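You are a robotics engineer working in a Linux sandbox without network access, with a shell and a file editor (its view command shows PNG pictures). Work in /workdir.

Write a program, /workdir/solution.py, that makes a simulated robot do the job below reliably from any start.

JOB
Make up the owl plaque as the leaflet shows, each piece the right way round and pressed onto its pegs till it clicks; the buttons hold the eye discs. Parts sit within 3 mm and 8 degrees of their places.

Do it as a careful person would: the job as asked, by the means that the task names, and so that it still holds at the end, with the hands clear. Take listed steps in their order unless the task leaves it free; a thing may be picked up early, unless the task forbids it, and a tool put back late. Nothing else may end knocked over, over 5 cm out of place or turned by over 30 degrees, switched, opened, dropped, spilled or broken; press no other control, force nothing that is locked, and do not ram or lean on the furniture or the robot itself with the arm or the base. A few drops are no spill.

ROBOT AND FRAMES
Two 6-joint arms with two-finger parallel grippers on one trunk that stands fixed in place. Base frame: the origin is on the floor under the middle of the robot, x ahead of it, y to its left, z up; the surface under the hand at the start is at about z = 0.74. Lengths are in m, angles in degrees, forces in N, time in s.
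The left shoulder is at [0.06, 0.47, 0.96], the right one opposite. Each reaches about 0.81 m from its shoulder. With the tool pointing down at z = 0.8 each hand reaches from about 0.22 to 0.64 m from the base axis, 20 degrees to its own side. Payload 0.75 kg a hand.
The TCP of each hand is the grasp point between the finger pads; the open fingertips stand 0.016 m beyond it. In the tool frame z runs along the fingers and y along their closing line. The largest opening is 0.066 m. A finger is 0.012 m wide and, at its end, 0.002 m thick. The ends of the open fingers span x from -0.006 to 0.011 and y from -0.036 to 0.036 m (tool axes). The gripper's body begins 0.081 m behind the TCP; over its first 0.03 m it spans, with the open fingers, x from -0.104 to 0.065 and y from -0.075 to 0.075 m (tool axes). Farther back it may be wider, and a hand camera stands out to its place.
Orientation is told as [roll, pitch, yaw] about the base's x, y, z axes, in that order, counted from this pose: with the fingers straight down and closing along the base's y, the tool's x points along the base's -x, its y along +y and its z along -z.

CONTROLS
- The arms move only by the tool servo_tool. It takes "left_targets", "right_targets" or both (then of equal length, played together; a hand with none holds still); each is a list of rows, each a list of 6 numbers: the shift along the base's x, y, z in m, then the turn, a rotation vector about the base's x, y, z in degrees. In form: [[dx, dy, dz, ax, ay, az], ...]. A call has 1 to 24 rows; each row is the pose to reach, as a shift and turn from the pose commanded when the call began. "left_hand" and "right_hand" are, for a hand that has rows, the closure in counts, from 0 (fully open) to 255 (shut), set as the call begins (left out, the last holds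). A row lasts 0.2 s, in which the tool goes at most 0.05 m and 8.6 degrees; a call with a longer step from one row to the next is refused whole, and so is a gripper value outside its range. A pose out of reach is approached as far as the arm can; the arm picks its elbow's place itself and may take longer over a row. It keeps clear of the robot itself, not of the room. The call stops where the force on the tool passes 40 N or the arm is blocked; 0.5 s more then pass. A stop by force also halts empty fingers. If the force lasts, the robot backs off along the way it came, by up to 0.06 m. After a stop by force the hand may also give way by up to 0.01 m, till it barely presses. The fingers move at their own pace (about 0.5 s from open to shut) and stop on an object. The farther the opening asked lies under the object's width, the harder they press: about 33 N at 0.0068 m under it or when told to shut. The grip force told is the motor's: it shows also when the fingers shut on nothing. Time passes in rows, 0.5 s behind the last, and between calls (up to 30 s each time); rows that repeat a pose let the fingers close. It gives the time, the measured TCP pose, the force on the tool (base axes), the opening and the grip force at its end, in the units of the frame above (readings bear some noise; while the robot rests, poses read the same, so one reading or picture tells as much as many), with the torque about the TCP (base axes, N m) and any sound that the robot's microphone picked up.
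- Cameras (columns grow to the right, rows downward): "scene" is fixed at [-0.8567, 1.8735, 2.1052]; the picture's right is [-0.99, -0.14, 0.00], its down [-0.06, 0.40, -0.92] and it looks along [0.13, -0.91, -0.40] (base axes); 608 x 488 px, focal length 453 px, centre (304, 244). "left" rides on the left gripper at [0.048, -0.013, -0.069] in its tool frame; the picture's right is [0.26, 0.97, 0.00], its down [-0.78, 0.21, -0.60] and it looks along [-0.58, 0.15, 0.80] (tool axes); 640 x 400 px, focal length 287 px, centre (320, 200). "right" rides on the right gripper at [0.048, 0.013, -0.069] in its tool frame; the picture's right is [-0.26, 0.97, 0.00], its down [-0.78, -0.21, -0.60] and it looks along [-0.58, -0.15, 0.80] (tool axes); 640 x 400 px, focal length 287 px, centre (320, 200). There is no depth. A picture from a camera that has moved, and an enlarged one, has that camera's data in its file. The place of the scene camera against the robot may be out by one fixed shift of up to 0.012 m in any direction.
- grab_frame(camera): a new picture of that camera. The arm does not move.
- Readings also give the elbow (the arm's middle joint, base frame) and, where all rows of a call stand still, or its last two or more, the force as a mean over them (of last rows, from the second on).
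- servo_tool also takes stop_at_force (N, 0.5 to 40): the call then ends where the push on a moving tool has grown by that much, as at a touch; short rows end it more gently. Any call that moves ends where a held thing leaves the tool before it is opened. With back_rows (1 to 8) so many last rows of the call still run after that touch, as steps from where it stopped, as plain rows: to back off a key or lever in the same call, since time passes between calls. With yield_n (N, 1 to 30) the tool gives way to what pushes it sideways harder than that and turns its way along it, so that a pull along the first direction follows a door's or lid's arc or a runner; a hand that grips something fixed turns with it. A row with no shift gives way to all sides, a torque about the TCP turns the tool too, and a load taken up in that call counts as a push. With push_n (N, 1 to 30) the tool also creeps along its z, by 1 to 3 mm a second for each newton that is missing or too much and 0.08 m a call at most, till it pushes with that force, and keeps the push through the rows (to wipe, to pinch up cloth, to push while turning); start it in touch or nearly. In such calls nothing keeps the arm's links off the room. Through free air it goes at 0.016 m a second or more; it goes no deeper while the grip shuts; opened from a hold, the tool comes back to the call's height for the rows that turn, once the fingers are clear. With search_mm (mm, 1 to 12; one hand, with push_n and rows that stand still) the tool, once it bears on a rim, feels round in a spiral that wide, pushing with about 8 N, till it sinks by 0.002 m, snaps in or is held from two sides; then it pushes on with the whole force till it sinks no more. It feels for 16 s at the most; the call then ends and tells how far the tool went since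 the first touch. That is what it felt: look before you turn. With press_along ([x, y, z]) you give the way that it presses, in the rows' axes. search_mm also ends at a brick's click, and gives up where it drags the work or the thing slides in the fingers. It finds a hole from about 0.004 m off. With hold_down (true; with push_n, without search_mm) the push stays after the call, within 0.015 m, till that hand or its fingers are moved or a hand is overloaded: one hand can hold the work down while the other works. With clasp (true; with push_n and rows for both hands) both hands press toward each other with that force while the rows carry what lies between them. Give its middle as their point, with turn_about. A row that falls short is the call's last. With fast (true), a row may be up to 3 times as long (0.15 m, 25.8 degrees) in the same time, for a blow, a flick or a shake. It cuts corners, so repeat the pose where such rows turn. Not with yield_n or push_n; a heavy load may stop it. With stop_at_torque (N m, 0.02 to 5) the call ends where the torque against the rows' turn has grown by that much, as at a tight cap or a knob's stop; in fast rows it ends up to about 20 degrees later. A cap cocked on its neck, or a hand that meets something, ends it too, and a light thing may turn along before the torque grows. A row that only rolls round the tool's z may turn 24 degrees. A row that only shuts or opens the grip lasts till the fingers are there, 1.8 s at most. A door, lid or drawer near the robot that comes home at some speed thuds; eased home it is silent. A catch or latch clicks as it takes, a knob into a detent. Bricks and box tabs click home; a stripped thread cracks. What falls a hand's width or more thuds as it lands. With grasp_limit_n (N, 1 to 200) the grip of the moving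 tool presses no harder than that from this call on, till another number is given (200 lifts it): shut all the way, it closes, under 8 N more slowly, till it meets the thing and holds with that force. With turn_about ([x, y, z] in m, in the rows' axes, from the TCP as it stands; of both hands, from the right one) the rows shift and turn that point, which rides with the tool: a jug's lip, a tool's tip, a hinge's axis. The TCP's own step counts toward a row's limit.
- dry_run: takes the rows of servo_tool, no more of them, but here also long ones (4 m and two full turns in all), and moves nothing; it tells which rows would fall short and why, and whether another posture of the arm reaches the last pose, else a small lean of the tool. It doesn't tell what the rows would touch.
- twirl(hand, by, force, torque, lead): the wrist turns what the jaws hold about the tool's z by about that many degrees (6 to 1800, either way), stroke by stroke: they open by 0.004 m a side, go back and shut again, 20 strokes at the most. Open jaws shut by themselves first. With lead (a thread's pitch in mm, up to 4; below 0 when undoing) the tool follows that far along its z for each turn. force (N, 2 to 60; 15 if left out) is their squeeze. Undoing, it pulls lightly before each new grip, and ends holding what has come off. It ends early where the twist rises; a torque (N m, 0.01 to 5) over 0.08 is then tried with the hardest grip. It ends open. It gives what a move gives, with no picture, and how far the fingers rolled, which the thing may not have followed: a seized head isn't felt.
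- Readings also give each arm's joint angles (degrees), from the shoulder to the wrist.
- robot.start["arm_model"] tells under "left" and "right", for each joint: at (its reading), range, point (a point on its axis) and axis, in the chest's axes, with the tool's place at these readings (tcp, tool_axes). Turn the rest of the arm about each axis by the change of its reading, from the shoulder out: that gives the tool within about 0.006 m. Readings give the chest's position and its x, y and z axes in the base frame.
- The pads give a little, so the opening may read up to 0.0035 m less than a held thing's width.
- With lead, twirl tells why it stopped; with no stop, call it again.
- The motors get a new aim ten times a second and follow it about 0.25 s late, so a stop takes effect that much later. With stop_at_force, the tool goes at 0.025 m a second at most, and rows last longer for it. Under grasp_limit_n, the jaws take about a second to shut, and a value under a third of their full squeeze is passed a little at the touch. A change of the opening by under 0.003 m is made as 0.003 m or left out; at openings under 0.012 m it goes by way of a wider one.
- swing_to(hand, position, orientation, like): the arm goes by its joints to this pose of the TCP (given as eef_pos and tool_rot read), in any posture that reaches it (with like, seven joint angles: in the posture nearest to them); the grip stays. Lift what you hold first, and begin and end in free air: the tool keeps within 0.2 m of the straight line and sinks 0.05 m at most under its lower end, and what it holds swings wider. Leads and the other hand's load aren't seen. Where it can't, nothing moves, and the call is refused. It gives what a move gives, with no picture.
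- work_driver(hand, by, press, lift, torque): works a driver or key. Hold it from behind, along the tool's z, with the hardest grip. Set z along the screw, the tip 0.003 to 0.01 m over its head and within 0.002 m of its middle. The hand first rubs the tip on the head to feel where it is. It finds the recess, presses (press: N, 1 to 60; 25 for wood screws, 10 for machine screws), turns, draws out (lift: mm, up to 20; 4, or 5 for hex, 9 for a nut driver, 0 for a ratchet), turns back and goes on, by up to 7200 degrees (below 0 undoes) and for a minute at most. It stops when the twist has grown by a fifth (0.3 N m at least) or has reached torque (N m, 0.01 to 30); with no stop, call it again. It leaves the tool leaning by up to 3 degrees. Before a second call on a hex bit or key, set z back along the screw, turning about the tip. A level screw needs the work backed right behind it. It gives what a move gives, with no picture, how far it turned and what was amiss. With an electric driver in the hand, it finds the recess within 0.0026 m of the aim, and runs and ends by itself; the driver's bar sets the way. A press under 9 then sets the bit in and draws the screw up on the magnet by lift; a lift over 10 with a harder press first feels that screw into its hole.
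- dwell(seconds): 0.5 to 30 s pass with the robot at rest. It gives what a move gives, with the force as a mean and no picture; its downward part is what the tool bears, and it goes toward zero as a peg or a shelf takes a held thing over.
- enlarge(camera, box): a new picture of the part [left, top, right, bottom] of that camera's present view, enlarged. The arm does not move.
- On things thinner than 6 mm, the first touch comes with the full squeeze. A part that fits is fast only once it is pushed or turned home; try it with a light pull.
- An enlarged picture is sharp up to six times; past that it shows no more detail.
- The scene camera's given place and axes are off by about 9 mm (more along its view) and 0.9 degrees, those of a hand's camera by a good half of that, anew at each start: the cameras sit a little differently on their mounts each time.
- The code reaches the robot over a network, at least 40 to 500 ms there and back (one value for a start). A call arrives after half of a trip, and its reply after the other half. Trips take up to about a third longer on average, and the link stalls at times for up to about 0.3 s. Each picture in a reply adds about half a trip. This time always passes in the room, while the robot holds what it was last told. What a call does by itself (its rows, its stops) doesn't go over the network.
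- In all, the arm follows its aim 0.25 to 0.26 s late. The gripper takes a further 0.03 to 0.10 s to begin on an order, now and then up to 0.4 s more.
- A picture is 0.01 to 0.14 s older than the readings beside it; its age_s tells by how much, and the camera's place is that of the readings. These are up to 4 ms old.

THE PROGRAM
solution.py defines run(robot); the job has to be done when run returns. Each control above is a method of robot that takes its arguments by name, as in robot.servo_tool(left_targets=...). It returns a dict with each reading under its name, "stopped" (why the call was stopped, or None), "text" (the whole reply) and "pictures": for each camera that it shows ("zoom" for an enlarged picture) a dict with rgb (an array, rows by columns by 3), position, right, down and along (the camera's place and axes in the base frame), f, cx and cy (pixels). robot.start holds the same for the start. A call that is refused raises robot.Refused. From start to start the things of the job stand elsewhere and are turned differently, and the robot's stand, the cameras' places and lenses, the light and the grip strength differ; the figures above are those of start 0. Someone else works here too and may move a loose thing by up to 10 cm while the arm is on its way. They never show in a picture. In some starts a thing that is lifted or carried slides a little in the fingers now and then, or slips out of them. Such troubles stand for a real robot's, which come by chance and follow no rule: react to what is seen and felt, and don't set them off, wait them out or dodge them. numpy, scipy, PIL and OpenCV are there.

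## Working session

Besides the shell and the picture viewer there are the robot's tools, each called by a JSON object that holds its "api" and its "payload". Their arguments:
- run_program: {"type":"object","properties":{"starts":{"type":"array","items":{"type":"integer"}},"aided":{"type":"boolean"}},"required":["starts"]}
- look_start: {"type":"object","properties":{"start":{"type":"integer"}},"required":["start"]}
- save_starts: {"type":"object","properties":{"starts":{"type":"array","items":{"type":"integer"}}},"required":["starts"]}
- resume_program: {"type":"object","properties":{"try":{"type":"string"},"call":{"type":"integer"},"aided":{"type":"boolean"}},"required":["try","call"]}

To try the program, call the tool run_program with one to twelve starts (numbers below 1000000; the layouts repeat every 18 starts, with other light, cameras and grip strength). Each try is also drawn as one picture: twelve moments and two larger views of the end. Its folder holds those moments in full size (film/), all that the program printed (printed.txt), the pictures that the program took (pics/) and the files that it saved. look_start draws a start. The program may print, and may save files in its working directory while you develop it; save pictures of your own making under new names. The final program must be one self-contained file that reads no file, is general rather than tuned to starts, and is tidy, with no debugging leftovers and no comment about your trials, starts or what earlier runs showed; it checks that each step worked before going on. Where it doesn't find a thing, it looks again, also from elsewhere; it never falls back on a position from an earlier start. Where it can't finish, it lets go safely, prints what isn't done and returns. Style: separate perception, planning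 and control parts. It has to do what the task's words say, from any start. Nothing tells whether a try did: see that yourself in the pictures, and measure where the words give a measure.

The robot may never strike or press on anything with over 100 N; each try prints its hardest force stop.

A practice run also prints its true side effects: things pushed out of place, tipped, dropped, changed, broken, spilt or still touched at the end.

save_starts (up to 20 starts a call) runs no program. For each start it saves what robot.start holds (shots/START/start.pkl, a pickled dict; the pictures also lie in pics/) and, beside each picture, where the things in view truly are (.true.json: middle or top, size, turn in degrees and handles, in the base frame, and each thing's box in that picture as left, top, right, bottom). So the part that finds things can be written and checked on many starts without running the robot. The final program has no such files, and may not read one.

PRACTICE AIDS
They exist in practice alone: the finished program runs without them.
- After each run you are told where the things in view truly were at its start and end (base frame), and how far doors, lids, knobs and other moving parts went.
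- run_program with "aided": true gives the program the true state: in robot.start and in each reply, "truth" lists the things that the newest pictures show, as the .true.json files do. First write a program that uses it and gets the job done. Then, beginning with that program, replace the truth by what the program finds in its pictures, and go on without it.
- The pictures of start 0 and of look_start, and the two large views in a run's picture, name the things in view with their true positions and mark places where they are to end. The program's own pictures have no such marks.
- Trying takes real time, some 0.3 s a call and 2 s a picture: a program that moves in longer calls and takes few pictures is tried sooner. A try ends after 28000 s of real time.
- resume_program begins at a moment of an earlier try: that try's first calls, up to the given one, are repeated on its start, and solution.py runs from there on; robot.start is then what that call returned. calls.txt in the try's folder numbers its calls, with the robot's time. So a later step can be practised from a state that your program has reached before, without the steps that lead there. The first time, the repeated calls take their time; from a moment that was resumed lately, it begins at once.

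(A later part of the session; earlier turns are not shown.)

```bash
cd /workdir; cut -c1-190 runs/045_start108/log.txt | grep -v "^ *$" | head -230
```

```text
[4] board False (0.0000 0.0000 0.7400 yaw 0.0 tilt 0.0)  tipz 238.1
[6] board False (0.0000 0.0000 0.7400 yaw 0.0 tilt 0.0)  tipz 221.1
[8] board True (0.2999 0.0230 0.7400 yaw -6.9 tilt 0.0) seen 0.62 agr 0.98 tipz 260.2
[11] board False (0.2999 0.0230 0.7400 yaw -6.9 tilt 0.0)  tipz 237.6
[13] board False (0.2999 0.0230 0.7400 yaw -6.9 tilt 0.0)  tipz 221.8
[15] board True (0.2940 0.0201 0.7400 yaw -8.5 tilt 0.0) seen 0.51 agr 1.00 tipz 260.2
[17] board True (0.2932 0.0204 0.7400 yaw -9.0 tilt 0.0) seen 0.66 agr 0.95 tipz 144.0
[20] board True (0.2949 0.0214 0.7400 yaw -8.7 tilt 0.0) seen 0.47 agr 0.96 tipz 82.2
[23] board True (0.2958 0.0224 0.7400 yaw -8.9 tilt 0.0) seen 0.63 agr 0.89 tipz 101.3
[25] board True (0.2958 0.0222 0.7400 yaw -8.8 tilt 0.0) seen 0.53 agr 0.98 tipz 61.3
[30] board True (0.2937 0.0233 0.7400 yaw -8.6 tilt 0.0) seen 0.63 agr 0.96 tipz 134.0
[33] board True (0.2939 0.0232 0.7400 yaw -8.7 tilt 0.0) seen 0.58 agr 0.92 tipz 83.0
[36] board True (0.2937 0.0233 0.7400 yaw -8.6 tilt 0.0) seen 0.59 agr 0.97 tipz 100.5
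[38] board True (0.2944 0.0232 0.7400 yaw -9.0 tilt 0.0) seen 0.57 agr 0.96 tipz 62.0
[38] stock [('wing', '(0.3483 -0.1751 0.7400 yaw 165.5 tilt 0.0)'), ('belly', '(0.3432 0.2019 0.7400 yaw 6.9 tilt 0.0)'), ('wing', '(0.4494 0.3101 0.7400 yaw -36.3 tilt 0.0)'), ('eye button'
[38] stock [('wing', '(0.3483 -0.1751 0.7400 yaw 165.5 tilt 0.0)'), ('belly', '(0.3432 0.2019 0.7400 yaw 6.9 tilt 0.0)'), ('wing', '(0.4494 0.3101 0.7400 yaw -36.3 tilt 0.0)'), ('eye button'
[39] grip 0.02 -> 0.0202 0.1
[41] board True (0.2942 0.0233 0.7400 yaw -9.0 tilt 0.0) seen 0.45 agr 0.96 tipz 59.1
[43] board True (0.2941 0.0234 0.7400 yaw -9.0 tilt 0.0) seen 0.42 agr 0.95 tipz 27.0
[45] grip 0 -> 0.0048 33.4
[47] grip 0.0188 -> 0.0189 0.1
[49] grip 0.066 -> 0.0658 0.0
[51] board True (0.3625 0.0247 0.7400 yaw -8.4 tilt 0.0) seen 0.63 agr 0.95 tipz 141.8
[54] board True (0.3624 0.0244 0.7400 yaw -8.6 tilt 0.0) seen 0.62 agr 0.90 tipz 86.7
[57] board True (0.3623 0.0242 0.7400 yaw -8.5 tilt 0.0) seen 0.58 agr 0.94 tipz 100.9
[59] board True (0.3619 0.0241 0.7400 yaw -8.6 tilt 0.0) seen 0.57 agr 0.93 tipz 60.7
[59] SLID BOARD 0.07 0.06788913716825806
[59] === MOVE perch right tilt 0 rock 9.0 cost 1.46  clock None
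[62] grip 0.03 -> 0.0299 0.0
[64] piece perch (0.2533 -0.1924 0.7400 yaw 98.4 tilt 0.0)  [[-0.24, -0.32], [0.1, 0.08]] seen 0.75 agr 0.89 tipz 45.7
[66] piece perch (0.2536 -0.1920 0.7400 yaw 98.4 tilt 0.0)  [[0.24, 0.18]] seen 0.77 agr 0.90 tipz 17.7
[71] piece perch (0.2538 -0.1919 0.7400 yaw 98.5 tilt 0.0)  [[0.29, 0.21]] seen 0.78 agr 0.92 tipz 4.3
[72] grip 0.007 -> 0.0152 30.6
  [73] servo_tool stopped=stopped in row 5 (right hand): the held thing left the tool; the commanded pose is now the measured one ['stopped in row 5 (right hand): the held thing left the too
Trying again: the right arm was stopped: stopped in row 5 (right hand): the held thing left the tool; the commanded pose is now the measured one.
[76] grip 0.066 -> 0.066 0.1
[78] board True (0.3617 0.0232 0.7400 yaw -8.2 tilt 0.0) seen 0.63 agr 0.94 tipz 143.8
[81] board False (0.3617 0.0232 0.7400 yaw -8.2 tilt 0.0)  tipz 82.1
[84] board True (0.3612 0.0237 0.7400 yaw -8.2 tilt 0.0) seen 0.35 agr 0.92 tipz 99.8
[86] board True (0.3611 0.0238 0.7400 yaw -8.2 tilt 0.0) seen 0.21 agr 0.93 tipz 64.6
[86] stock [('wing', '(0.3483 -0.1751 0.7400 yaw 165.5 tilt 0.0)'), ('belly', '(0.3432 0.2019 0.7400 yaw 6.9 tilt 0.0)'), ('wing', '(0.4494 0.3101 0.7400 yaw -36.3 tilt 0.0)'), ('eye button'
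[86] fallen [('wing', '(0.3483 -0.1751 0.7400 yaw 165.5 tilt 0.0)'), ('belly', '(0.3432 0.2019 0.7400 yaw 6.9 tilt 0.0)'), ('wing', '(0.4494 0.3101 0.7400 yaw -36.3 tilt 0.0)'), ('eye button
[86] standing ['(0.2997 -0.2142 0.7400 yaw 178.0 tilt 0.0)', '(0.3015 -0.1393 0.7400 yaw 175.0 tilt 0.0)']
[87] grip 0 -> 0.0 25.3
[91] PUSHED OVER (0.2997 -0.2142 0.7400 yaw 178.0 tilt 0.0)
[92] grip 0.066 -> 0.066 0.1
[94] board True (0.3612 0.0233 0.7400 yaw -8.3 tilt 0.0) seen 0.42 agr 0.91 tipz 143.1
[97] board False (0.3612 0.0233 0.7400 yaw -8.3 tilt 0.0)  tipz 80.7
[100] board True (0.3611 0.0233 0.7400 yaw -8.3 tilt 0.0) seen 0.43 agr 0.90 tipz 100.4
[102] board True (0.3611 0.0232 0.7400 yaw -8.3 tilt 0.0) seen 0.06 agr 0.96 tipz 65.7
[102] stock [('wing', '(0.3483 -0.1751 0.7400 yaw 165.5 tilt 0.0)'), ('belly', '(0.3432 0.2019 0.7400 yaw 6.9 tilt 0.0)'), ('wing', '(0.4494 0.3101 0.7400 yaw -36.3 tilt 0.0)'), ('eye button
[105] board True (0.3635 0.0289 0.7400 yaw -8.5 tilt 0.0) seen 0.25 agr 0.95 tipz 236.7
[107] board True (0.3631 0.0286 0.7400 yaw -8.6 tilt 0.0) seen 0.06 agr 1.00 tipz 222.5
[109] board True (0.3633 0.0274 0.7400 yaw -8.4 tilt 0.0) seen 0.95 agr 0.93 tipz 262.7
[109] stock [('wing', '(0.3483 -0.1751 0.7400 yaw 165.5 tilt 0.0)'), ('belly', '(0.3432 0.2019 0.7400 yaw 6.9 tilt 0.0)'), ('wing', '(0.4494 0.3101 0.7400 yaw -36.3 tilt 0.0)'), ('eye button
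[112] board True (0.3623 0.0190 0.7400 yaw -8.2 tilt 0.0) seen 0.16 agr 0.98 tipz 239.5
[114] board False (0.3623 0.0190 0.7400 yaw -8.2 tilt 0.0)  tipz 223.9
[116] board True (0.3631 0.0201 0.7400 yaw -8.7 tilt 0.0) seen 0.75 agr 0.95 tipz 259.9
[116] stock [('wing', '(0.3483 -0.1751 0.7400 yaw 165.5 tilt 0.0)'), ('belly', '(0.3432 0.2019 0.7400 yaw 6.9 tilt 0.0)'), ('wing', '(0.4494 0.3101 0.7400 yaw -36.3 tilt 0.0)'), ('eye button
[119] board False (0.3631 0.0201 0.7400 yaw -8.7 tilt 0.0)  tipz 191.6
[121] board False (0.3631 0.0201 0.7400 yaw -8.7 tilt 0.0)  tipz 161.6
[123] board True (0.3627 0.0252 0.7400 yaw -8.7 tilt 0.0) seen 0.23 agr 0.89 tipz 162.9
[125] board True (0.3623 0.0252 0.7400 yaw -8.8 tilt 0.0) seen 0.71 agr 0.89 tipz 176.8
[127] board True (0.3620 0.0251 0.7400 yaw -8.8 tilt 0.0) seen 0.72 agr 0.96 tipz 155.6
[127] stock [('wing', '(0.3483 -0.1751 0.7400 yaw 165.5 tilt 0.0)'), ('belly', '(0.3432 0.2019 0.7400 yaw 6.9 tilt 0.0)'), ('wing', '(0.4494 0.3101 0.7400 yaw -36.3 tilt 0.0)'), ('eye button
[127] stock [('wing', '(0.3483 -0.1751 0.7400 yaw 165.5 tilt 0.0)'), ('belly', '(0.3432 0.2019 0.7400 yaw 6.9 tilt 0.0)'), ('wing', '(0.4494 0.3101 0.7400 yaw -36.3 tilt 0.0)'), ('eye button
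[130] board False (0.3620 0.0251 0.7400 yaw -8.8 tilt 0.0)  tipz 190.4
[132] board False (0.3620 0.0251 0.7400 yaw -8.8 tilt 0.0)  tipz 162.3
[134] board True (0.3617 0.0246 0.7400 yaw -8.8 tilt 0.0) seen 0.10 agr 0.99 tipz 164.3
[136] board True (0.3619 0.0242 0.7400 yaw -8.7 tilt 0.0) seen 0.53 agr 0.94 tipz 176.4
[138] board True (0.3618 0.0240 0.7400 yaw -8.7 tilt 0.0) seen 0.77 agr 0.94 tipz 154.7
[138] stock [('wing', '(0.3483 -0.1751 0.7400 yaw 165.5 tilt 0.0)'), ('belly', '(0.3432 0.2019 0.7400 yaw 6.9 tilt 0.0)'), ('wing', '(0.4494 0.3101 0.7400 yaw -36.3 tilt 0.0)'), ('eye button
[138] standing ['(0.3215 -0.2166 0.7400 yaw -163.6 tilt 0.0)', '(0.2995 -0.1406 0.7400 yaw -166.6 tilt 0.0)']
[140] board True (0.3619 0.0239 0.7400 yaw -8.6 tilt 0.0) seen 0.37 agr 0.89 tipz 146.0
[143] board False (0.3619 0.0239 0.7400 yaw -8.6 tilt 0.0)  tipz 80.3
[146] board True (0.3619 0.0239 0.7400 yaw -8.6 tilt 0.0) seen 0.50 agr 0.91 tipz 101.1
[148] board True (0.3619 0.0239 0.7400 yaw -8.6 tilt 0.0) seen 0.03 agr 0.94 tipz 65.0
[148] stock [('wing', '(0.3483 -0.1751 0.7400 yaw 165.5 tilt 0.0)'), ('belly', '(0.3432 0.2019 0.7400 yaw 6.9 tilt 0.0)'), ('wing', '(0.4494 0.3101 0.7400 yaw -36.3 tilt 0.0)'), ('eye button
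[148] fallen [('wing', '(0.3483 -0.1751 0.7400 yaw 165.5 tilt 0.0)'), ('belly', '(0.3432 0.2019 0.7400 yaw 6.9 tilt 0.0)'), ('wing', '(0.4494 0.3101 0.7400 yaw -36.3 tilt 0.0)'), ('eye butto
[148] standing ['(0.3221 -0.2177 0.7400 yaw -163.8 tilt 0.0)', '(0.2995 -0.1395 0.7400 yaw -167.4 tilt 0.0)']
[149] grip 0 -> 0.0 25.3
[153] PUSHED OVER (0.3221 -0.2177 0.7400 yaw -163.8 tilt 0.0)
[154] grip 0.066 -> 0.066 0.1
[156] board True (0.3618 0.0238 0.7400 yaw -8.6 tilt 0.0) seen 0.37 agr 0.88 tipz 145.0
[159] board False (0.3618 0.0238 0.7400 yaw -8.6 tilt 0.0)  tipz 81.9
[162] board True (0.3619 0.0238 0.7400 yaw -8.6 tilt 0.0) seen 0.50 agr 0.91 tipz 101.6
[164] board True (0.3547 0.0139 0.7400 yaw -3.0 tilt 0.0) seen 0.02 agr 0.89 tipz 64.4
[164] stock [('wing', '(0.3483 -0.1751 0.7400 yaw 165.5 tilt 0.0)'), ('belly', '(0.3432 0.2019 0.7400 yaw 6.9 tilt 0.0)'), ('wing', '(0.4494 0.3101 0.7400 yaw -36.3 tilt 0.0)'), ('eye button
[166] board True (0.3614 0.0240 0.7400 yaw -8.4 tilt 0.0) seen 0.59 agr 0.93 tipz 141.0
[169] board False (0.3614 0.0240 0.7400 yaw -8.4 tilt 0.0)  tipz 86.0
[172] board True (0.3614 0.0243 0.7400 yaw -8.4 tilt 0.0) seen 0.55 agr 0.94 tipz 99.4
[174] board True (0.3613 0.0244 0.7400 yaw -8.5 tilt 0.0) seen 0.33 agr 0.94 tipz 63.8
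[174] stock [('wing', '(0.3483 -0.1751 0.7400 yaw 165.5 tilt 0.0)'), ('belly', '(0.3432 0.2019 0.7400 yaw 6.9 tilt 0.0)'), ('wing', '(0.4494 0.3101 0.7400 yaw -36.3 tilt 0.0)'), ('eye button
[174] fallen [('wing', '(0.3483 -0.1751 0.7400 yaw 165.5 tilt 0.0)'), ('belly', '(0.3432 0.2019 0.7400 yaw 6.9 tilt 0.0)'), ('wing', '(0.4494 0.3101 0.7400 yaw -36.3 tilt 0.0)'), ('eye butto
[174] standing ['(0.3427 -0.2135 0.7400 yaw -147.0 tilt 0.0)', '(0.2946 -0.1429 0.7400 yaw -147.7 tilt 0.0)']
[175] grip 0 -> 0.0 24.4
[181] PUSHED OVER (0.3427 -0.2135 0.7400 yaw -147.0 tilt 0.0)
[182] grip 0.066 -> 0.066 0.1
[184] board True (0.3615 0.0241 0.7400 yaw -8.5 tilt 0.0) seen 0.37 agr 0.93 tipz 144.6
[187] board False (0.3615 0.0241 0.7400 yaw -8.5 tilt 0.0)  tipz 82.0
[190] board True (0.3615 0.0240 0.7400 yaw -8.5 tilt 0.0) seen 0.57 agr 0.90 tipz 101.0
[192] board False (0.3615 0.0240 0.7400 yaw -8.5 tilt 0.0)  tipz 65.0
[192] stock [('wing', '(0.3483 -0.1751 0.7400 yaw 165.5 tilt 0.0)'), ('belly', '(0.3432 0.2019 0.7400 yaw 6.9 tilt 0.0)'), ('wing', '(0.4494 0.3101 0.7400 yaw -36.3 tilt 0.0)'), ('eye button
[194] board True (0.3613 0.0234 0.7400 yaw -8.6 tilt 0.0) seen 0.66 agr 0.90 tipz 138.5
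[197] board True (0.3613 0.0235 0.7400 yaw -8.6 tilt 0.0) seen 0.47 agr 0.95 tipz 81.9
[200] board True (0.3616 0.0237 0.7400 yaw -8.6 tilt 0.0) seen 0.63 agr 0.89 tipz 106.4
[202] board True (0.3616 0.0238 0.7400 yaw -8.6 tilt 0.0) seen 0.55 agr 0.92 tipz 60.7
[202] stock [('wing', '(0.3483 -0.1751 0.7400 yaw 165.5 tilt 0.0)'), ('belly', '(0.3432 0.2019 0.7400 yaw 6.9 tilt 0.0)'), ('wing', '(0.4494 0.3101 0.7400 yaw -36.3 tilt 0.0)'), ('eye button
[202] fallen [('wing', '(0.3483 -0.1751 0.7400 yaw 165.5 tilt 0.0)'), ('belly', '(0.3432 0.2019 0.7400 yaw 6.9 tilt 0.0)'), ('wing', '(0.4494 0.3101 0.7400 yaw -36.3 tilt 0.0)'), ('eye butto
[202] standing []
[206] board True (0.3632 0.0284 0.7400 yaw -8.4 tilt 0.0) seen 0.23 agr 0.94 tipz 239.0
[208] board True (0.3630 0.0282 0.7400 yaw -8.5 tilt 0.0) seen 0.07 agr 1.00 tipz 220.9
[210] board True (0.3634 0.0268 0.7400 yaw -8.3 tilt 0.0) seen 0.93 agr 0.92 tipz 263.3
[212] board False (0.3634 0.0268 0.7400 yaw -8.3 tilt 0.0)  tipz 199.8
[214] board False (0.3634 0.0268 0.7400 yaw -8.3 tilt 0.0)  tipz 159.7
[216] board True (0.3631 0.0261 0.7400 yaw -8.4 tilt 0.0) seen 0.23 agr 0.91 tipz 161.6
[218] board True (0.3629 0.0257 0.7400 yaw -8.5 tilt 0.0) seen 0.71 agr 0.90 tipz 176.8
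[220] board True (0.3625 0.0256 0.7400 yaw -8.5 tilt 0.0) seen 0.72 agr 0.90 tipz 157.3
[223] board True (0.3619 0.0204 0.7400 yaw -8.1 tilt 0.0) seen 0.15 agr 0.92 tipz 238.4
[225] board False (0.3619 0.0204 0.7400 yaw -8.1 tilt 0.0)  tipz 220.3
[227] board True (0.3623 0.0208 0.7400 yaw -8.6 tilt 0.0) seen 0.76 agr 0.95 tipz 266.4
[229] board False (0.3623 0.0208 0.7400 yaw -8.6 tilt 0.0)  tipz 197.4
[231] board False (0.3623 0.0208 0.7400 yaw -8.6 tilt 0.0)  tipz 159.2
[233] board True (0.3621 0.0214 0.7400 yaw -8.6 tilt 0.0) seen 0.11 agr 0.98 tipz 162.1
[235] board True (0.3623 0.0223 0.7400 yaw -8.6 tilt 0.0) seen 0.52 agr 0.94 tipz 176.7
[237] board True (0.3622 0.0227 0.7400 yaw -8.5 tilt 0.0) seen 0.77 agr 0.94 tipz 154.8
[237] stock [('wing', '(0.3643 -0.1732 0.7400 yaw 150.7 tilt 0.0)'), ('belly', '(0.3435 0.2044 0.7400 yaw 7.1 tilt 0.0)'), ('wing', '(0.4490 0.3110 0.7400 yaw -36.4 tilt 0.0)'), ('eye button
[237] stock [('wing', '(0.3643 -0.1732 0.7400 yaw 150.7 tilt 0.0)'), ('belly', '(0.3435 0.2044 0.7400 yaw 7.1 tilt 0.0)'), ('wing', '(0.4490 0.3110 0.7400 yaw -36.4 tilt 0.0)'), ('eye button
[237] ANEW
Trying again: no loose perch was found.
[238] grip 0.073 -> 0.066 0.1
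[243] board True (0.3629 0.0267 0.7400 yaw -8.6 tilt 0.0) seen 0.25 agr 0.96 tipz 239.2
[245] board True (0.3629 0.0268 0.7400 yaw -8.6 tilt 0.0) seen 0.06 agr 1.00 tipz 222.5
[247] board True (0.3628 0.0262 0.7400 yaw -8.4 tilt 0.0) seen 0.92 agr 0.94 tipz 262.2
[247] stock [('wing', '(0.3643 -0.1732 0.7400 yaw 150.7 tilt 0.0)'), ('belly', '(0.3435 0.2044 0.7400 yaw 7.1 tilt 0.0)'), ('wing', '(0.4490 0.3110 0.7400 yaw -36.4 tilt 0.0)'), ('eye button
[250] board True (0.3620 0.0204 0.7400 yaw -8.1 tilt 0.0) seen 0.15 agr 1.00 tipz 238.6
[252] board False (0.3620 0.0204 0.7400 yaw -8.1 tilt 0.0)  tipz 218.4
[254] board True (0.3623 0.0212 0.7400 yaw -8.7 tilt 0.0) seen 0.74 agr 0.94 tipz 264.3
[254] stock [('wing', '(0.3643 -0.1732 0.7400 yaw 150.7 tilt 0.0)'), ('belly', '(0.3435 0.2044 0.7400 yaw 7.1 tilt 0.0)'), ('wing', '(0.4490 0.3110 0.7400 yaw -36.4 tilt 0.0)'), ('eye button
[257] board False (0.3623 0.0212 0.7400 yaw -8.7 tilt 0.0)  tipz 191.6
[259] board False (0.3623 0.0212 0.7400 yaw -8.7 tilt 0.0)  tipz 159.0
[261] board True (0.3619 0.0226 0.7400 yaw -8.6 tilt 0.0) seen 0.25 agr 0.89 tipz 164.2
[263] board True (0.3617 0.0233 0.7400 yaw -8.6 tilt 0.0) seen 0.75 agr 0.86 tipz 177.5
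[265] board True (0.3616 0.0236 0.7400 yaw -8.6 tilt 0.0) seen 0.72 agr 0.94 tipz 155.8
[265] stock [('wing', '(0.3643 -0.1732 0.7400 yaw 150.7 tilt 0.0)'), ('belly', '(0.3435 0.2044 0.7400 yaw 7.1 tilt 0.0)'), ('wing', '(0.4490 0.3110 0.7400 yaw -36.4 tilt 0.0)'), ('eye button
[268] board False (0.3616 0.0236 0.7400 yaw -8.6 tilt 0.0)  tipz 192.5
[270] board False (0.3616 0.0236 0.7400 yaw -8.6 tilt 0.0)  tipz 161.7
[272] board True (0.3617 0.0235 0.7400 yaw -8.7 tilt 0.0) seen 0.10 agr 0.99 tipz 163.8
[274] board True (0.3617 0.0235 0.7400 yaw -8.6 tilt 0.0) seen 0.55 agr 0.94 tipz 177.7
[276] board True (0.3617 0.0235 0.7400 yaw -8.6 tilt 0.0) seen 0.78 agr 0.92 tipz 154.8
[276] stock [('wing', '(0.3643 -0.1732 0.7400 yaw 150.7 tilt 0.0)'), ('belly', '(0.3435 0.2044 0.7400 yaw 7.1 tilt 0.0)'), ('wing', '(0.4490 0.3110 0.7400 yaw -36.4 tilt 0.0)'), ('eye button
[276] standing ['(0.3271 -0.1771 0.7400 yaw -132.7 tilt 0.0)']
[278] board True (0.3617 0.0235 0.7400 yaw -8.6 tilt 0.0) seen 0.50 agr 0.94 tipz 141.7
[281] board False (0.3617 0.0235 0.7400 yaw -8.6 tilt 0.0)  tipz 81.6
[284] board True (0.3617 0.0235 0.7400 yaw -8.6 tilt 0.0) seen 0.56 agr 0.93 tipz 102.4
[286] board True (0.3617 0.0235 0.7400 yaw -8.6 tilt 0.0) seen 0.12 agr 0.98 tipz 64.4
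[286] stock [('wing', '(0.3643 -0.1732 0.7400 yaw 150.7 tilt 0.0)'), ('belly', '(0.3435 0.2044 0.7400 yaw 7.1 tilt 0.0)'), ('wing', '(0.4490 0.3110 0.7400 yaw -36.4 tilt 0.0)'), ('eye button
[286] fallen [('wing', '(0.3643 -0.1732 0.7400 yaw 150.7 tilt 0.0)'), ('belly', '(0.3435 0.2044 0.7400 yaw 7.1 tilt 0.0)'), ('wing', '(0.4490 0.3110 0.7400 yaw -36.4 tilt 0.0)'), ('eye butto
[286] standing ['(0.3280 -0.1770 0.7400 yaw -132.0 tilt 0.0)']
[287] grip 0 -> 0.0 23.7
[291] PUSHED OVER (0.3280 -0.1770 0.7400 yaw -132.0 tilt 0.0)
[292] grip 0.066 -> 0.066 0.0
[294] board True (0.3617 0.0235 0.7400 yaw -8.6 tilt 0.0) seen 0.51 agr 0.93 tipz 145.5
[297] board False (0.3617 0.0235 0.7400 yaw -8.6 tilt 0.0)  tipz 81.7
[300] board True (0.3617 0.0236 0.7400 yaw -8.6 tilt 0.0) seen 0.56 agr 0.95 tipz 100.6
[302] board True (0.3617 0.0236 0.7400 yaw -8.6 tilt 0.0) seen 0.13 agr 0.99 tipz 64.3
[302] stock [('wing', '(0.3643 -0.1732 0.7400 yaw 150.7 tilt 0.0)'), ('belly', '(0.3435 0.2044 0.7400 yaw 7.1 tilt 0.0)'), ('wing', '(0.4490 0.3110 0.7400 yaw -36.4 tilt 0.0)'), ('eye button
[304] board True (0.3616 0.0234 0.7400 yaw -8.6 tilt 0.0) seen 0.66 agr 0.89 tipz 139.9
[307] board True (0.3616 0.0234 0.7400 yaw -8.6 tilt 0.0) seen 0.47 agr 0.97 tipz 83.0
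[310] board True (0.3617 0.0235 0.7400 yaw -8.6 tilt 0.0) seen 0.63 agr 0.93 tipz 106.1
[312] board True (0.3618 0.0235 0.7400 yaw -8.6 tilt 0.0) seen 0.55 agr 0.93 tipz 60.3
[312] stock [('wing', '(0.3643 -0.1732 0.7400 yaw 150.7 tilt 0.0)'), ('belly', '(0.3435 0.2044 0.7400 yaw 7.1 tilt 0.0)'), ('wing', '(0.4490 0.3110 0.7400 yaw -36.4 tilt 0.0)'), ('eye button
[312] fallen [('wing', '(0.3643 -0.1732 0.7400 yaw 150.7 tilt 0.0)'), ('belly', '(0.3435 0.2044 0.7400 yaw 7.1 tilt 0.0)'), ('wing', '(0.4490 0.3110 0.7400 yaw -36.4 tilt 0.0)'), ('eye butto
[312] standing []
[316] board True (0.3626 0.0278 0.7400 yaw -8.6 tilt 0.0) seen 0.25 agr 0.85 tipz 237.5
[318] board True (0.3627 0.0277 0.7400 yaw -8.6 tilt 0.0) seen 0.06 agr 1.00 tipz 221.2
[320] board True (0.3629 0.0263 0.7400 yaw -8.4 tilt 0.0) seen 0.91 agr 0.94 tipz 264.5
[322] board False (0.3629 0.0263 0.7400 yaw -8.4 tilt 0.0)  tipz 198.9
[324] board False (0.3629 0.0263 0.7400 yaw -8.4 tilt 0.0)  tipz 157.4
[326] board True (0.3627 0.0257 0.7400 yaw -8.5 tilt 0.0) seen 0.23 agr 0.92 tipz 161.6
[328] board True (0.3626 0.0254 0.7400 yaw -8.5 tilt 0.0) seen 0.72 agr 0.91 tipz 176.2
[330] board True (0.3623 0.0252 0.7400 yaw -8.5 tilt 0.0) seen 0.73 agr 0.87 tipz 156.8
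[333] board True (0.3624 0.0249 0.7400 yaw -8.5 tilt 0.0) seen 0.16 agr 0.99 tipz 241.0
[335] board False (0.3624 0.0249 0.7400 yaw -8.5 tilt 0.0)  tipz 219.1
[337] board True (0.3618 0.0243 0.7400 yaw -8.6 tilt 0.0) seen 0.74 agr 0.96 tipz 263.8
[339] board False (0.3618 0.0243 0.7400 yaw -8.6 tilt 0.0)  tipz 200.5
[341] board False (0.3618 0.0243 0.7400 yaw -8.6 tilt 0.0)  tipz 158.3
[343] board True (0.3618 0.0242 0.7400 yaw -8.6 tilt 0.0) seen 0.09 agr 1.00 tipz 163.2
[345] board True (0.3617 0.0241 0.7400 yaw -8.5 tilt 0.0) seen 0.53 agr 0.94 tipz 175.8
[347] board True (0.3617 0.0239 0.7400 yaw -8.5 tilt 0.0) seen 0.77 agr 0.90 tipz 154.6
[347] stock [('belly', '(0.3431 0.2002 0.7400 yaw 6.1 tilt 0.0)'), ('wing', '(0.4486 0.3107 0.7400 yaw -36.2 tilt 0.0)'), ('wing', '(0.3708 -0.1679 0.7400 yaw 135.0 tilt 0.0)'), ('beak', '(0
[347] stock [('belly', '(0.3431 0.2002 0.7400 yaw 6.1 tilt 0.0)'), ('wing', '(0.4486 0.3107 0.7400 yaw -36.2 tilt 0.0)'), ('wing', '(0.3708 -0.1679 0.7400 yaw 135.0 tilt 0.0)'), ('beak', '(0
[347] ANEW
Trying again: no loose perch was found.
[348] grip 0.073 -> 0.066 0.1
[353] board True (0.3621 0.0270 0.7400 yaw -8.7 tilt 0.0) seen 0.24 agr 0.92 tipz 235.4
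[355] board True (0.3621 0.0269 0.7400 yaw -8.7 tilt 0.0) seen 0.06 agr 1.00 tipz 222.7
[357] board True (0.3623 0.0260 0.7400 yaw -8.5 tilt 0.0) seen 0.89 agr 0.92 tipz 265.1
[357] stock [('belly', '(0.3431 0.2002 0.7400 yaw 6.1 tilt 0.0)'), ('wing', '(0.4486 0.3107 0.7400 yaw -36.2 tilt 0.0)'), ('wing', '(0.3708 -0.1679 0.7400 yaw 135.0 tilt 0.0)'), ('beak', '(0
[360] board True (0.3616 0.0207 0.7400 yaw -8.1 tilt 0.0) seen 0.15 agr 0.88 tipz 239.0
[362] board False (0.3616 0.0207 0.7400 yaw -8.1 tilt 0.0)  tipz 220.3
[364] board True (0.3619 0.0213 0.7400 yaw -8.7 tilt 0.0) seen 0.74 agr 0.95 tipz 264.4
[364] stock [('belly', '(0.3431 0.2002 0.7400 yaw 6.1 tilt 0.0)'), ('wing', '(0.4486 0.3107 0.7400 yaw -36.2 tilt 0.0)'), ('wing', '(0.3708 -0.1679 0.7400 yaw 135.0 tilt 0.0)'), ('beak', '(0
[367] board False (0.3619 0.0213 0.7400 yaw -8.7 tilt 0.0)  tipz 191.8
[369] board False (0.3619 0.0213 0.7400 yaw -8.7 tilt 0.0)  tipz 162.3
[371] board True (0.3616 0.0225 0.7400 yaw -8.6 tilt 0.0) seen 0.24 agr 0.92 tipz 162.1
[373] board True (0.3615 0.0232 0.7400 yaw -8.6 tilt 0.0) seen 0.74 agr 0.90 tipz 176.1
[375] board True (0.3614 0.0234 0.7400 yaw -8.7 tilt 0.0) seen 0.73 agr 0.96 tipz 156.9
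[375] stock [('belly', '(0.3431 0.2002 0.7400 yaw 6.1 tilt 0.0)'), ('wing', '(0.4486 0.3107 0.7400 yaw -36.2 tilt 0.0)'), ('wing', '(0.3708 -0.1679 0.7400 yaw 135.0 tilt 0.0)'), ('beak', '(0
[378] board False (0.3614 0.0234 0.7400 yaw -8.7 tilt 0.0)  tipz 192.0
[380] board False (0.3614 0.0234 0.7400 yaw -8.7 tilt 0.0)  tipz 160.3
[382] board True (0.3615 0.0234 0.7400 yaw -8.7 tilt 0.0) seen 0.10 agr 0.99 tipz 160.9
[384] board True (0.3617 0.0235 0.7400 yaw -8.6 tilt 0.0) seen 0.52 agr 0.93 tipz 177.5
[386] board True (0.3616 0.0235 0.7400 yaw -8.6 tilt 0.0) seen 0.78 agr 0.92 tipz 157.0
[386] stock [('belly', '(0.3431 0.2002 0.7400 yaw 6.1 tilt 0.0)'), ('wing', '(0.4486 0.3107 0.7400 yaw -36.2 tilt 0.0)'), ('wing', '(0.3708 -0.1679 0.7400 yaw 135.0 tilt 0.0)'), ('beak', '(0
[386] standing ['(0.3315 -0.1582 0.7400 yaw -134.4 tilt 0.0)']
[388] board True (0.3617 0.0235 0.7400 yaw -8.6 tilt 0.0) seen 0.56 agr 0.94 tipz 141.1
[391] board False (0.3617 0.0235 0.7400 yaw -8.6 tilt 0.0)  tipz 86.4
[394] board True (0.3618 0.0236 0.7400 yaw -8.5 tilt 0.0) seen 0.61 agr 0.94 tipz 101.1
[396] board True (0.3617 0.0237 0.7400 yaw -8.5 tilt 0.0) seen 0.17 agr 0.99 tipz 63.7
[396] stock [('belly', '(0.3431 0.2002 0.7400 yaw 6.1 tilt 0.0)'), ('wing', '(0.4486 0.3107 0.7400 yaw -36.2 tilt 0.0)'), ('wing', '(0.3708 -0.1679 0.7400 yaw 135.0 tilt 0.0)'), ('beak', '(0
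[396] fallen [('belly', '(0.3431 0.2002 0.7400 yaw 6.1 tilt 0.0)'), ('wing', '(0.4486 0.3107 0.7400 yaw -36.2 tilt 0.0)'), ('wing', '(0.3708 -0.1679 0.7400 yaw 135.0 tilt 0.0)'), ('beak', '(
[396] standing ['(0.3331 -0.1593 0.7400 yaw -133.7 tilt 0.0)']
[397] grip 0 -> 0.0 25.6
[401] PUSHED OVER (0.3331 -0.1593 0.7400 yaw -133.7 tilt 0.0)
[402] grip 0.066 -> 0.066 0.0
[404] board True (0.3617 0.0236 0.7400 yaw -8.5 tilt 0.0) seen 0.58 agr 0.95 tipz 146.1
[407] board False (0.3617 0.0236 0.7400 yaw -8.5 tilt 0.0)  tipz 80.9
[410] board True (0.3617 0.0237 0.7400 yaw -8.5 tilt 0.0) seen 0.62 agr 0.97 tipz 100.6
[412] board True (0.3617 0.0237 0.7400 yaw -8.5 tilt 0.0) seen 0.19 agr 0.99 tipz 65.2
```

```bash
cd /workdir; cat dev/src/60_job.py
```

```text
# ======================================================================================
# The job
# ======================================================================================

class Job:
    """Surveys the mat, then takes the pieces to their places one after another."""
    # Postures for the left hand (the right one's are mirrored): the tool's x, y and z, its yaw and its lean.
    LOOKOUTS = [(0.30, 0.28, 1.00, 0, 10), (0.45, 0.28, 0.98, 0, 0), (0.33, 0.05, 1.02, 0, 10)]
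    OTHER_LOOKOUTS = [(0.27, 0.42, 0.95, -20, 15), (0.42, 0.42, 0.92, -50, 0), (0.38, 0.15, 0.92, 30, 0),
                      (0.27, 0.12, 0.93, -20, 15), (0.29, 0.15, 0.91, -90, 0)]
    REST = (0.30, 0.46, 1.00, 0, 0)
    # Where a piece is aimed, in turn, while it comes down on top of its pegs; after that it is gripped anew.
    AIMS = np.vstack([np.zeros((3, 2)), oval(0, 0.9, 0.9, 4)[[0, 2, 1, 3]]])
    THREADING_FORCE, PRESSING_FORCES = 6, np.arange(10, 33, 3)
    TRIES_PER_PIECE = 12

    def __init__(self, robot):
        self.robot = robot
        self.calibration = Calibration({side: Kinematics(robot.start, side) for side in SIDES})
        self.scene = Scene(self.calibration)
        self.planner = Planner(self.calibration, self.scene)
        self.hands = {side: Hand(robot, side, self.calibration) for side in SIDES}
        self.hand = None
        self.last_seen = {}
        self.board_drawn = 0

    # ---- moving ----

    def posture(self, side, x, y, z, yaw, lean):
        mirror = 1 if side == "left" else -1
        return self.planner.joints_for(side, viewpoint((x, y * mirror, z), yaw * mirror * DEG, lean * DEG, 0))

    def use(self, side):
        """Work with this hand from now on, once the other is out of its way."""
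        if self.hand not in (None, self.hands[side]):
            self.rest()
        self.hand = self.hands[side]

    def rest(self):
        self.travel(self.posture(self.hand.side, *self.REST))

    def travel(self, joints):
        self.hand.follow(self.planner.path(self.hand.side, self.hand.joints, joints, self.hand.opening))

    def go(self, tool):
        self.travel(self.planner.joints_for(self.hand.side, tool))

    def steer(self, tool, tolerance=np.inf, in_touch=False):
        """A short straight move, repeated a few times until the tool stands within the tolerance."""
        for _ in range(4):
            self.hand.follow(self.planner.line(self.hand.side, self.hand.joints, tool), in_touch)
            if np.linalg.norm(gap_to(self.hand.tool, tool) * [1, 1, 0.6, 0.04, 0.04, 0.04]) < tolerance:
                return

    def rise(self):
        """Lift the hand straight up to the height at which it passes over everything on the mat."""
        tool = self.hand.tool
        self.steer(raised(tool, max(TABLE_Z + CARRY_HEIGHT + TIP_CLEARANCE - apply(tool, FINGERTIP)[2], 5 * MM)))

    def sink(self, tool, start, lead=3 * MM):
        """Lower the tool step by step to a pose, or till it sticks `lead` above its aim; returns its height."""
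        reached = start
        for height in np.r_[np.arange(start, 0.5 * MM, -2 * MM)[1:], 0]:
            self.steer(raised(tool, height), in_touch=True)
            before, reached = reached, gap_to(tool, self.hand.tool)[2]
            if reached > max(height + lead, before - MM) and height < start - 3 * MM:
                break
        return reached

    # ---- looking ----

    def look_from(self, postures):
        views = []
        if self.hand.opening < FULL_OPENING - 5 * MM:
            self.hand.grip(FULL_OPENING)
        for joints in postures:
            self.travel(joints)
            views.append(self.hand.look())
            self.scene.see_board(views[-1])
        return views

    def look_over(self, side, lookouts):
        self.use(side)
        return self.look_from([self.posture(side, *lookout) for lookout in lookouts])

    def look_at(self, side, target):
        self.use(side)
        return self.look_from([self.planner.joints_for(side, tool) for tool in self.planner.views_of(side, target)])

    def survey(self):
        """Calibrate the cameras on the fingers and the arms on the board, and find everything."""
        for side, hand in self.hands.items():
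            view = hand.look(self.robot.start)
            view.hidden[:] = 0
            self.calibration.see_fingers(view, find_fingers(view, hand.opening))
            hand.swing(self.posture(side, *self.REST))
        views = []
        for lookouts in self.LOOKOUTS, self.OTHER_LOOKOUTS:
            for side in SIDES:
                views += self.look_over(side, lookouts)
            if self.scene.board_found:
                break
        else:
            raise Trouble("the back board was not found")
        for side in reversed(SIDES):
            self.scene.leaflet = find_leaflet([view.refresh() for view in views])
            self.look_at(side, self.scene.board[:3, 3])
        self.scene.leaflet = find_leaflet([view.refresh() for view in views])
        self.planner.leaflet_margin = 8 * MM
        self.scene.take_stock(views)

    def seek_near(self, shape, spot):
        """Look closely for a missing piece; one that stands on its edge is pushed over."""
        target = levelled(spot)[:3, 3]
        side = max(SIDES, key=lambda side: (len(self.planner.views_of(side, target)), side == self.hand.side))
        views = self.look_at(side, target)
        self.scene.take_stock(views)
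        if self.scene.missing(shape) and len(views) > 1 and not self.scene.find_fallen(views, shape, target[:2]):
            for patch in self.scene.patches(views, shape, target[:2], 0.12)[:1]:
                self.push_over(patch)
                self.scene.take_stock(self.look_at(side, patch[:3, 3]))

    def seek(self, shape):
        """Look for a missing piece where it was last seen, all over the mat, at likely patches and on the board."""
        if shape in self.last_seen:
            self.seek_near(shape, self.last_seen.pop(shape))
        views = []
        for lookouts, side in itertools.product((self.LOOKOUTS, self.OTHER_LOOKOUTS), SIDES):
            if not self.scene.missing(shape):
                return
            views += self.look_over(side, lookouts)
            self.scene.take_stock(views[-len(lookouts):])
        for spot in self.scene.patches(views, shape)[:2] + [self.scene.board]:
            if self.scene.missing(shape):
                self.seek_near(shape, spot)

    def take_stock_anew(self):
        """Look the whole mat over and forget where the loose pieces were thought to lie."""
        views = [view for side in SIDES for view in self.look_over(side, self.LOOKOUTS + self.OTHER_LOOKOUTS)]
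        self.scene.loose = []
        self.scene.take_stock(views)

    def sight(self):
        """Look at the board and at any piece in the fingers; returns whether the board was seen."""
        view = self.hand.look()
        if self.scene.held and not self.scene.see_held(view):
            raise Trouble(f"the {self.scene.held.shape.name} does not sit in the fingers as it should")
        return self.scene.see_board(view)

    def hover(self, tool_from):
        """Go to a pose that hangs on the board's, and see the board; from higher up if it does not show."""
        for _ in range(3):
            expected = self.scene.board
            for height in 0, 0.05, 0.1:
                self.go(raised(tool_from(), height))
                if self.sight():
                    break
            else:
                raise Trouble("the board is not where it was")
            if distance(expected, self.scene.board) < 15 * MM:
                if height > 0:
                    self.go(tool_from())
                return
            self.rise()
            if not np.isfinite(self.planner.strain(self.hand.side, tool_from(), self.hand.opening)):
                break
        raise Trouble("the board has been moved")

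    # ---- handling things ----

    def slide_board(self, shift):
        """Pinch the board's middle peg and slide the board away from the robot, or back."""
        side, pinching = self.planner.slide(shift)
        self.use(side)
        self.hand.grip(PINCHES[PEG][0].width + PICK_MARGIN)
        self.hover(lambda: raised(self.scene.board @ pinching, CARRY_HEIGHT))
        self.steer(raised(self.scene.board @ pinching, 14 * MM), 2 * MM)
        self.sight()
        self.steer(self.scene.board @ pinching, 1.2 * MM)
        self.hand.grip(0)
        if not 2 * MM < self.hand.opening < 8 * MM:
            raise Trouble("the fingers missed the board's peg")
        before = self.scene.board
        self.steer(frame((shift, 0, 0)) @ self.hand.tool, in_touch=True)
        self.calibration.restart("board", frame((shift, 0, 0)) @ before)
        self.board_drawn += shift
        self.hand.grip(self.hand.opening + PICK_MARGIN)
        self.rise()
        self.look_at(side, self.scene.board[:3, 3])
        self.board_drawn += self.scene.board[0, 3] - before[0, 3] - shift

    def push_over(self, across):
        """Sweep the shut fingertips across the spot where a piece may stand on its edge."""
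        side, first, last = self.planner.sweep(across)
        self.use(side)
        self.hand.grip(0)
        self.go(raised(first, CARRY_HEIGHT))
        self.steer(first, 1.5 * MM)
        self.steer(last)
        self.rise()

    def approach(self, move, tool, opening, heights):
        """Come down to a pose on a piece, looking from each height; returns the piece, unless it lies otherwise."""
        piece = move.piece._replace(pose=move.source)
        self.scene.loose = self.scene.others(move.piece) + [piece]
        self.calibration.restart("piece", piece.pose)
        self.last_seen[piece.shape] = piece.pose
        self.use(move.grip.side)
        if opening < self.hand.opening - 3 * MM:
            self.hand.grip(opening)
        self.go(raised(piece.pose @ tool, CARRY_HEIGHT))
        if opening > self.hand.opening + 3 * MM:
            self.hand.grip(opening)
        for height in heights + [None]:
            before, piece = piece, self.scene.see_piece(self.hand.look(), piece)
            if piece is None:
                raise Trouble(f"the {before.shape.name} is not seen where it was")
            if not much_the_same(before, piece):
                self.rise()
                return None
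            if height is not None:
                self.steer(raised(piece.pose @ tool, height), 2 * MM if height else 1.2 * MM)
        return piece

    def drag(self, move):
        """Set the shut fingertips on a piece and slide it over the mat."""
        pressing = move.grip.pressing(move.piece.shape)
        piece = self.approach(move, pressing, PEEP_OPENING, [12 * MM])
        if not piece:
            return
        tool = piece.pose @ pressing
        self.hand.grip(0)
        self.steer(raised(tool, 3 * MM), 1.5 * MM)
        for shift in frame(), move.goal @ inverse(move.source):
            self.steer(raised(shift @ tool, -5 * MM), in_touch=True)
        self.steer(raised(self.hand.tool, CARRY_HEIGHT))
        self.hand.grip(PEEP_OPENING)
        dragged = self.scene.see_piece(self.hand.look(), piece)
        if dragged and distance(dragged.pose, piece.pose) < 5 * MM:
            raise Trouble(f"the {piece.shape.name} has not come along")

    def pick(self, move):
        """Take up a piece; returns False, with the scene brought up to date, if it is not as was thought."""
        grip = move.grip
        piece = self.approach(move, grip.taking.pose, grip.pinch.width + PICK_MARGIN, [14 * MM, 0])
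        if not piece:
            return False
        self.hand.grip(grip.pinch.width - FIRM_SQUEEZE)
        if not -5 * MM < self.hand.opening - grip.pinch.width < 2 * MM:
            self.scene.loose = self.scene.others(piece)
            self.hand.grip(grip.pinch.width + PICK_MARGIN)
            self.rise()
            self.push_over(levelled(turned(piece.pose @ grip.axes, np.pi / 2)))
            raise Trouble(f"the fingers missed the {piece.shape.name}")
        in_tool = inverse(self.hand.tool) @ piece.pose @ grip.rocked
        self.scene.take(piece, frame((0, -(in_tool @ grip.axes)[1, 3], 0)) @ in_tool, grip.pinch)
        self.rise()
        return True

    def release(self):
        """Open the fingers a little and lift them off; returns the piece where it was let go."""
        piece = self.scene.held._replace(pose=self.hand.tool @ self.scene.held.pose)
        self.hand.grip(self.hand.opening + 2 * MM + RELEASE_MARGIN)
        self.scene.held, self.last_seen[piece.shape] = None, piece.pose
        self.rise()
        return piece

    def lay_down(self, pose):
        self.go(raised(pose, CARRY_HEIGHT) @ inverse(self.scene.held.pose))
        self.sight()
        tool = pose @ inverse(self.scene.held.pose)
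        self.steer(raised(tool, 5 * MM))
        self.sink(raised(tool, -MM), 6 * MM)
        piece = self.release()
        self.scene.loose.append(piece._replace(pose=levelled(piece.pose)))

    def turn_over(self):
        """Stand the held piece on its end, and draw it over that end as it swings in a light grip."""
        side = self.hand.side
        self.steer(raised(self.hand.tool, self.scene.held.shape.radius))
        way, spot = self.planner.turning_way(side, self.hand.tool)
        self.go(raised(way[0], CARRY_HEIGHT))
        self.steer(raised(way[0], 8 * MM), 2 * MM)
        touch = self.sink(raised(way[0], -8 * MM), 16 * MM) - 8 * MM
        self.hand.grip(self.hand.opening - LIGHT_SQUEEZE)
        joints = np.tile(self.hand.joints, (len(way), 1))
        self.hand.follow(self.planner.joints_for(side, raised(way, touch - 3 * MM), joints), in_touch=True)
        self.scene.loose.append(Thing(self.release().shape, spot))
        self.steer(raised(self.hand.tool, 20 * MM))

    def thread(self, move):
        """Lower the held piece onto its pegs; where it lands on top of them, lift it, look and try again."""
        def tool(height, aim=(0, 0)):
            return self.scene.board @ frame((*aim, height)) @ move.goal @ inverse(self.scene.held.pose)

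        over = move.place.peg_height + 3 * MM
        for count, aim in enumerate(self.AIMS):
            if count % 2 == 0:
                self.hover(lambda: tool(max(CARRY_HEIGHT - move.goal[2, 3], over + 19 * MM)))
            self.hover(lambda: tool(over + 4 * MM))
            self.steer(tool(over, aim), 1.5 * MM)
            lead = np.clip(self.hand.give(self.THREADING_FORCE), 3.5 * MM, 6.5 * MM)
            if self.sink(tool(-2 * MM, aim), over + 2 * MM, lead) < 6 * MM:
                return
            self.calibration.loosen("board")
            self.steer(tool(over + 4 * MM))
        raise Trouble(f"the {move.place.shape.name} does not go onto its pegs")

    def press(self, move):
        """Press on the piece with the shut fingertips, harder and harder; returns whether it has clicked."""
        tool = self.scene.board @ move.goal @ move.grip.pressing(move.place.shape)
        clicks = self.hand.clicks
        self.hand.grip(0)
        self.steer(raised(tool, 5 * MM), 1.5 * MM)
        self.sink(raised(tool, -2 * MM), 7 * MM)
        touching = self.hand.joints
        for force in self.PRESSING_FORCES:
            if self.hand.clicks > clicks:
                break
            self.hand.bear_down(touching, force)
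        self.hand.bear_down(touching, 0)
        self.calibration.loosen("board")
        self.rise()
        return self.hand.clicks > clicks

    def inspect(self, place):
        view = self.hand.look()
        if not (self.scene.see_board(view) and self.scene.see_seated(view, place)):
            raise Trouble(f"the {place.shape.name} is not seen at its place")

    def press_home(self, move):
        """Press till the piece clicks; if it stays silent twice though it is seen at its place, it was home."""
        for _ in range(2):
            if not move.place.clicks or self.press(move):
                return
            self.inspect(move.place)
        print(f"The {move.place.shape.name} has had the full push, though no click was heard.")

    def put_on(self, move):
        """Thread the held piece onto its pegs and press it home."""
        clicks = self.hand.clicks
        self.thread(move)
        self.release()
        self.calibration.loosen("board")
        if self.hand.clicks == clicks:
            self.inspect(move.place)
            self.press_home(move)
        self.scene.filled.append(move.place)

    def press_found(self, move):
        """Press home a piece that was found sitting on its pegs."""
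        self.scene.loose, self.last_seen[move.piece.shape] = self.scene.others(move.piece), move.piece.pose
        self.use(move.grip.side)
        self.hand.grip(move.grip.pinch.width + RELEASE_MARGIN)
        self.hover(lambda: raised(self.scene.board @ move.goal @ move.grip.leaving.pose, CARRY_HEIGHT))
        self.press_home(move)
        self.scene.filled.append(move.place)

    def carry_out(self, move):
        if move.action == PRESS:
            self.press_found(move)
        elif move.action == DRAG:
            self.drag(move)
        elif self.pick(move):
            if move.action == TURN_OVER:
                self.turn_over()
            elif move.action == LAY_DOWN:
                self.lay_down(move.goal)
            else:
                self.put_on(move)

    def recover(self):
        """After trouble: lift the hand clear and lay down what it still holds."""
        held = self.scene.held
        if held and self.hand.opening < self.scene.pinch.width - 6 * MM:
            self.scene.held, self.last_seen[held.shape] = None, self.hand.tool @ held.pose
        elif not held:
            self.hand.grip(self.hand.opening + RELEASE_MARGIN)
        self.calibration.loosen("board")
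        self.rise()
        self.hand.swing(self.planner.joints_for(self.hand.side, raised(self.hand.tool, 0.03), self.hand.joints))
        if self.scene.held:
            self.lay_down(self.planner.spot_for_held(self.hand.side, self.hand.tool))

    # ---- the whole ----

    def advance(self, places):
        """Bring one piece to one of these places, or nearer to it."""
        shape = places[0].shape
        if self.scene.missing(shape):
            self.seek(shape)
        shift = self.planner.board_shift(places[0], self.board_drawn) if shape in (PERCH, BELLY) else 0
        if abs(shift) > 5 * MM:
            self.slide_board(shift)
        try:
            move = self.planner.next_transfer(places)
        except Trouble:
            self.take_stock_anew()
            raise
        try:
            self.carry_out(move)
        except Trouble:
            self.planner.troubles.append(move.grip)
            raise

    def persist(self, action, done, tries):
        """Repeat an action until its aim is reached, getting clear after any trouble."""
        troubled = False
        for _ in range(tries):
            try:
                if troubled:
                    self.recover()
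                troubled = False
                action()
            except (Trouble, self.robot.Refused) as trouble:
                print(f"Trying again: {trouble}.")
                troubled = True
            if done():
                return
        raise Trouble("too many tries have failed")

    def open_places(self, places):
        return [place for place in places if place not in self.scene.filled]

    def review(self):
        """Look the finished plaque over, with the other hand too if need be."""
        unseen = PLACES
        for side in sorted(SIDES, key=lambda side: side != self.hand.side):
            views = self.look_at(side, self.scene.board[:3, 3])
            unseen = [place for place in unseen if not any(self.scene.see_seated(view, place) for view in views)]
            if not unseen:
                return
        self.scene.filled = [place for place in PLACES if place not in unseen]
        raise Trouble("the plaque does not look as it should")

    def withdraw(self):
        """Let go of whatever is held, on the mat if that can be done, and take the hand out of the way."""
        for action in self.recover, self.let_go, self.rest:
            try:
                action()
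            except (Trouble, self.robot.Refused) as trouble:
                print(f"While withdrawing: {trouble}.")

    def let_go(self):
        if self.scene.held:
            self.release()

    def run(self):
        try:
            self.survey()
            for step in STEPS:
                self.persist(lambda: self.advance(self.open_places(step)), lambda: not self.open_places(step),
                             self.TRIES_PER_PIECE * len(step))
            self.review()
            self.rest()
            print("The owl plaque is made up.")
        except (Trouble, self.robot.Refused) as trouble:
            print(f"Giving up: {trouble}.")
            if self.hand:
                self.withdraw()
            undone = [place.shape.name for place in self.open_places(PLACES)] + ["final check"]
            print(f"Not done: {', '.join(undone)}.")


def run(robot):
    Job(robot).run()
```

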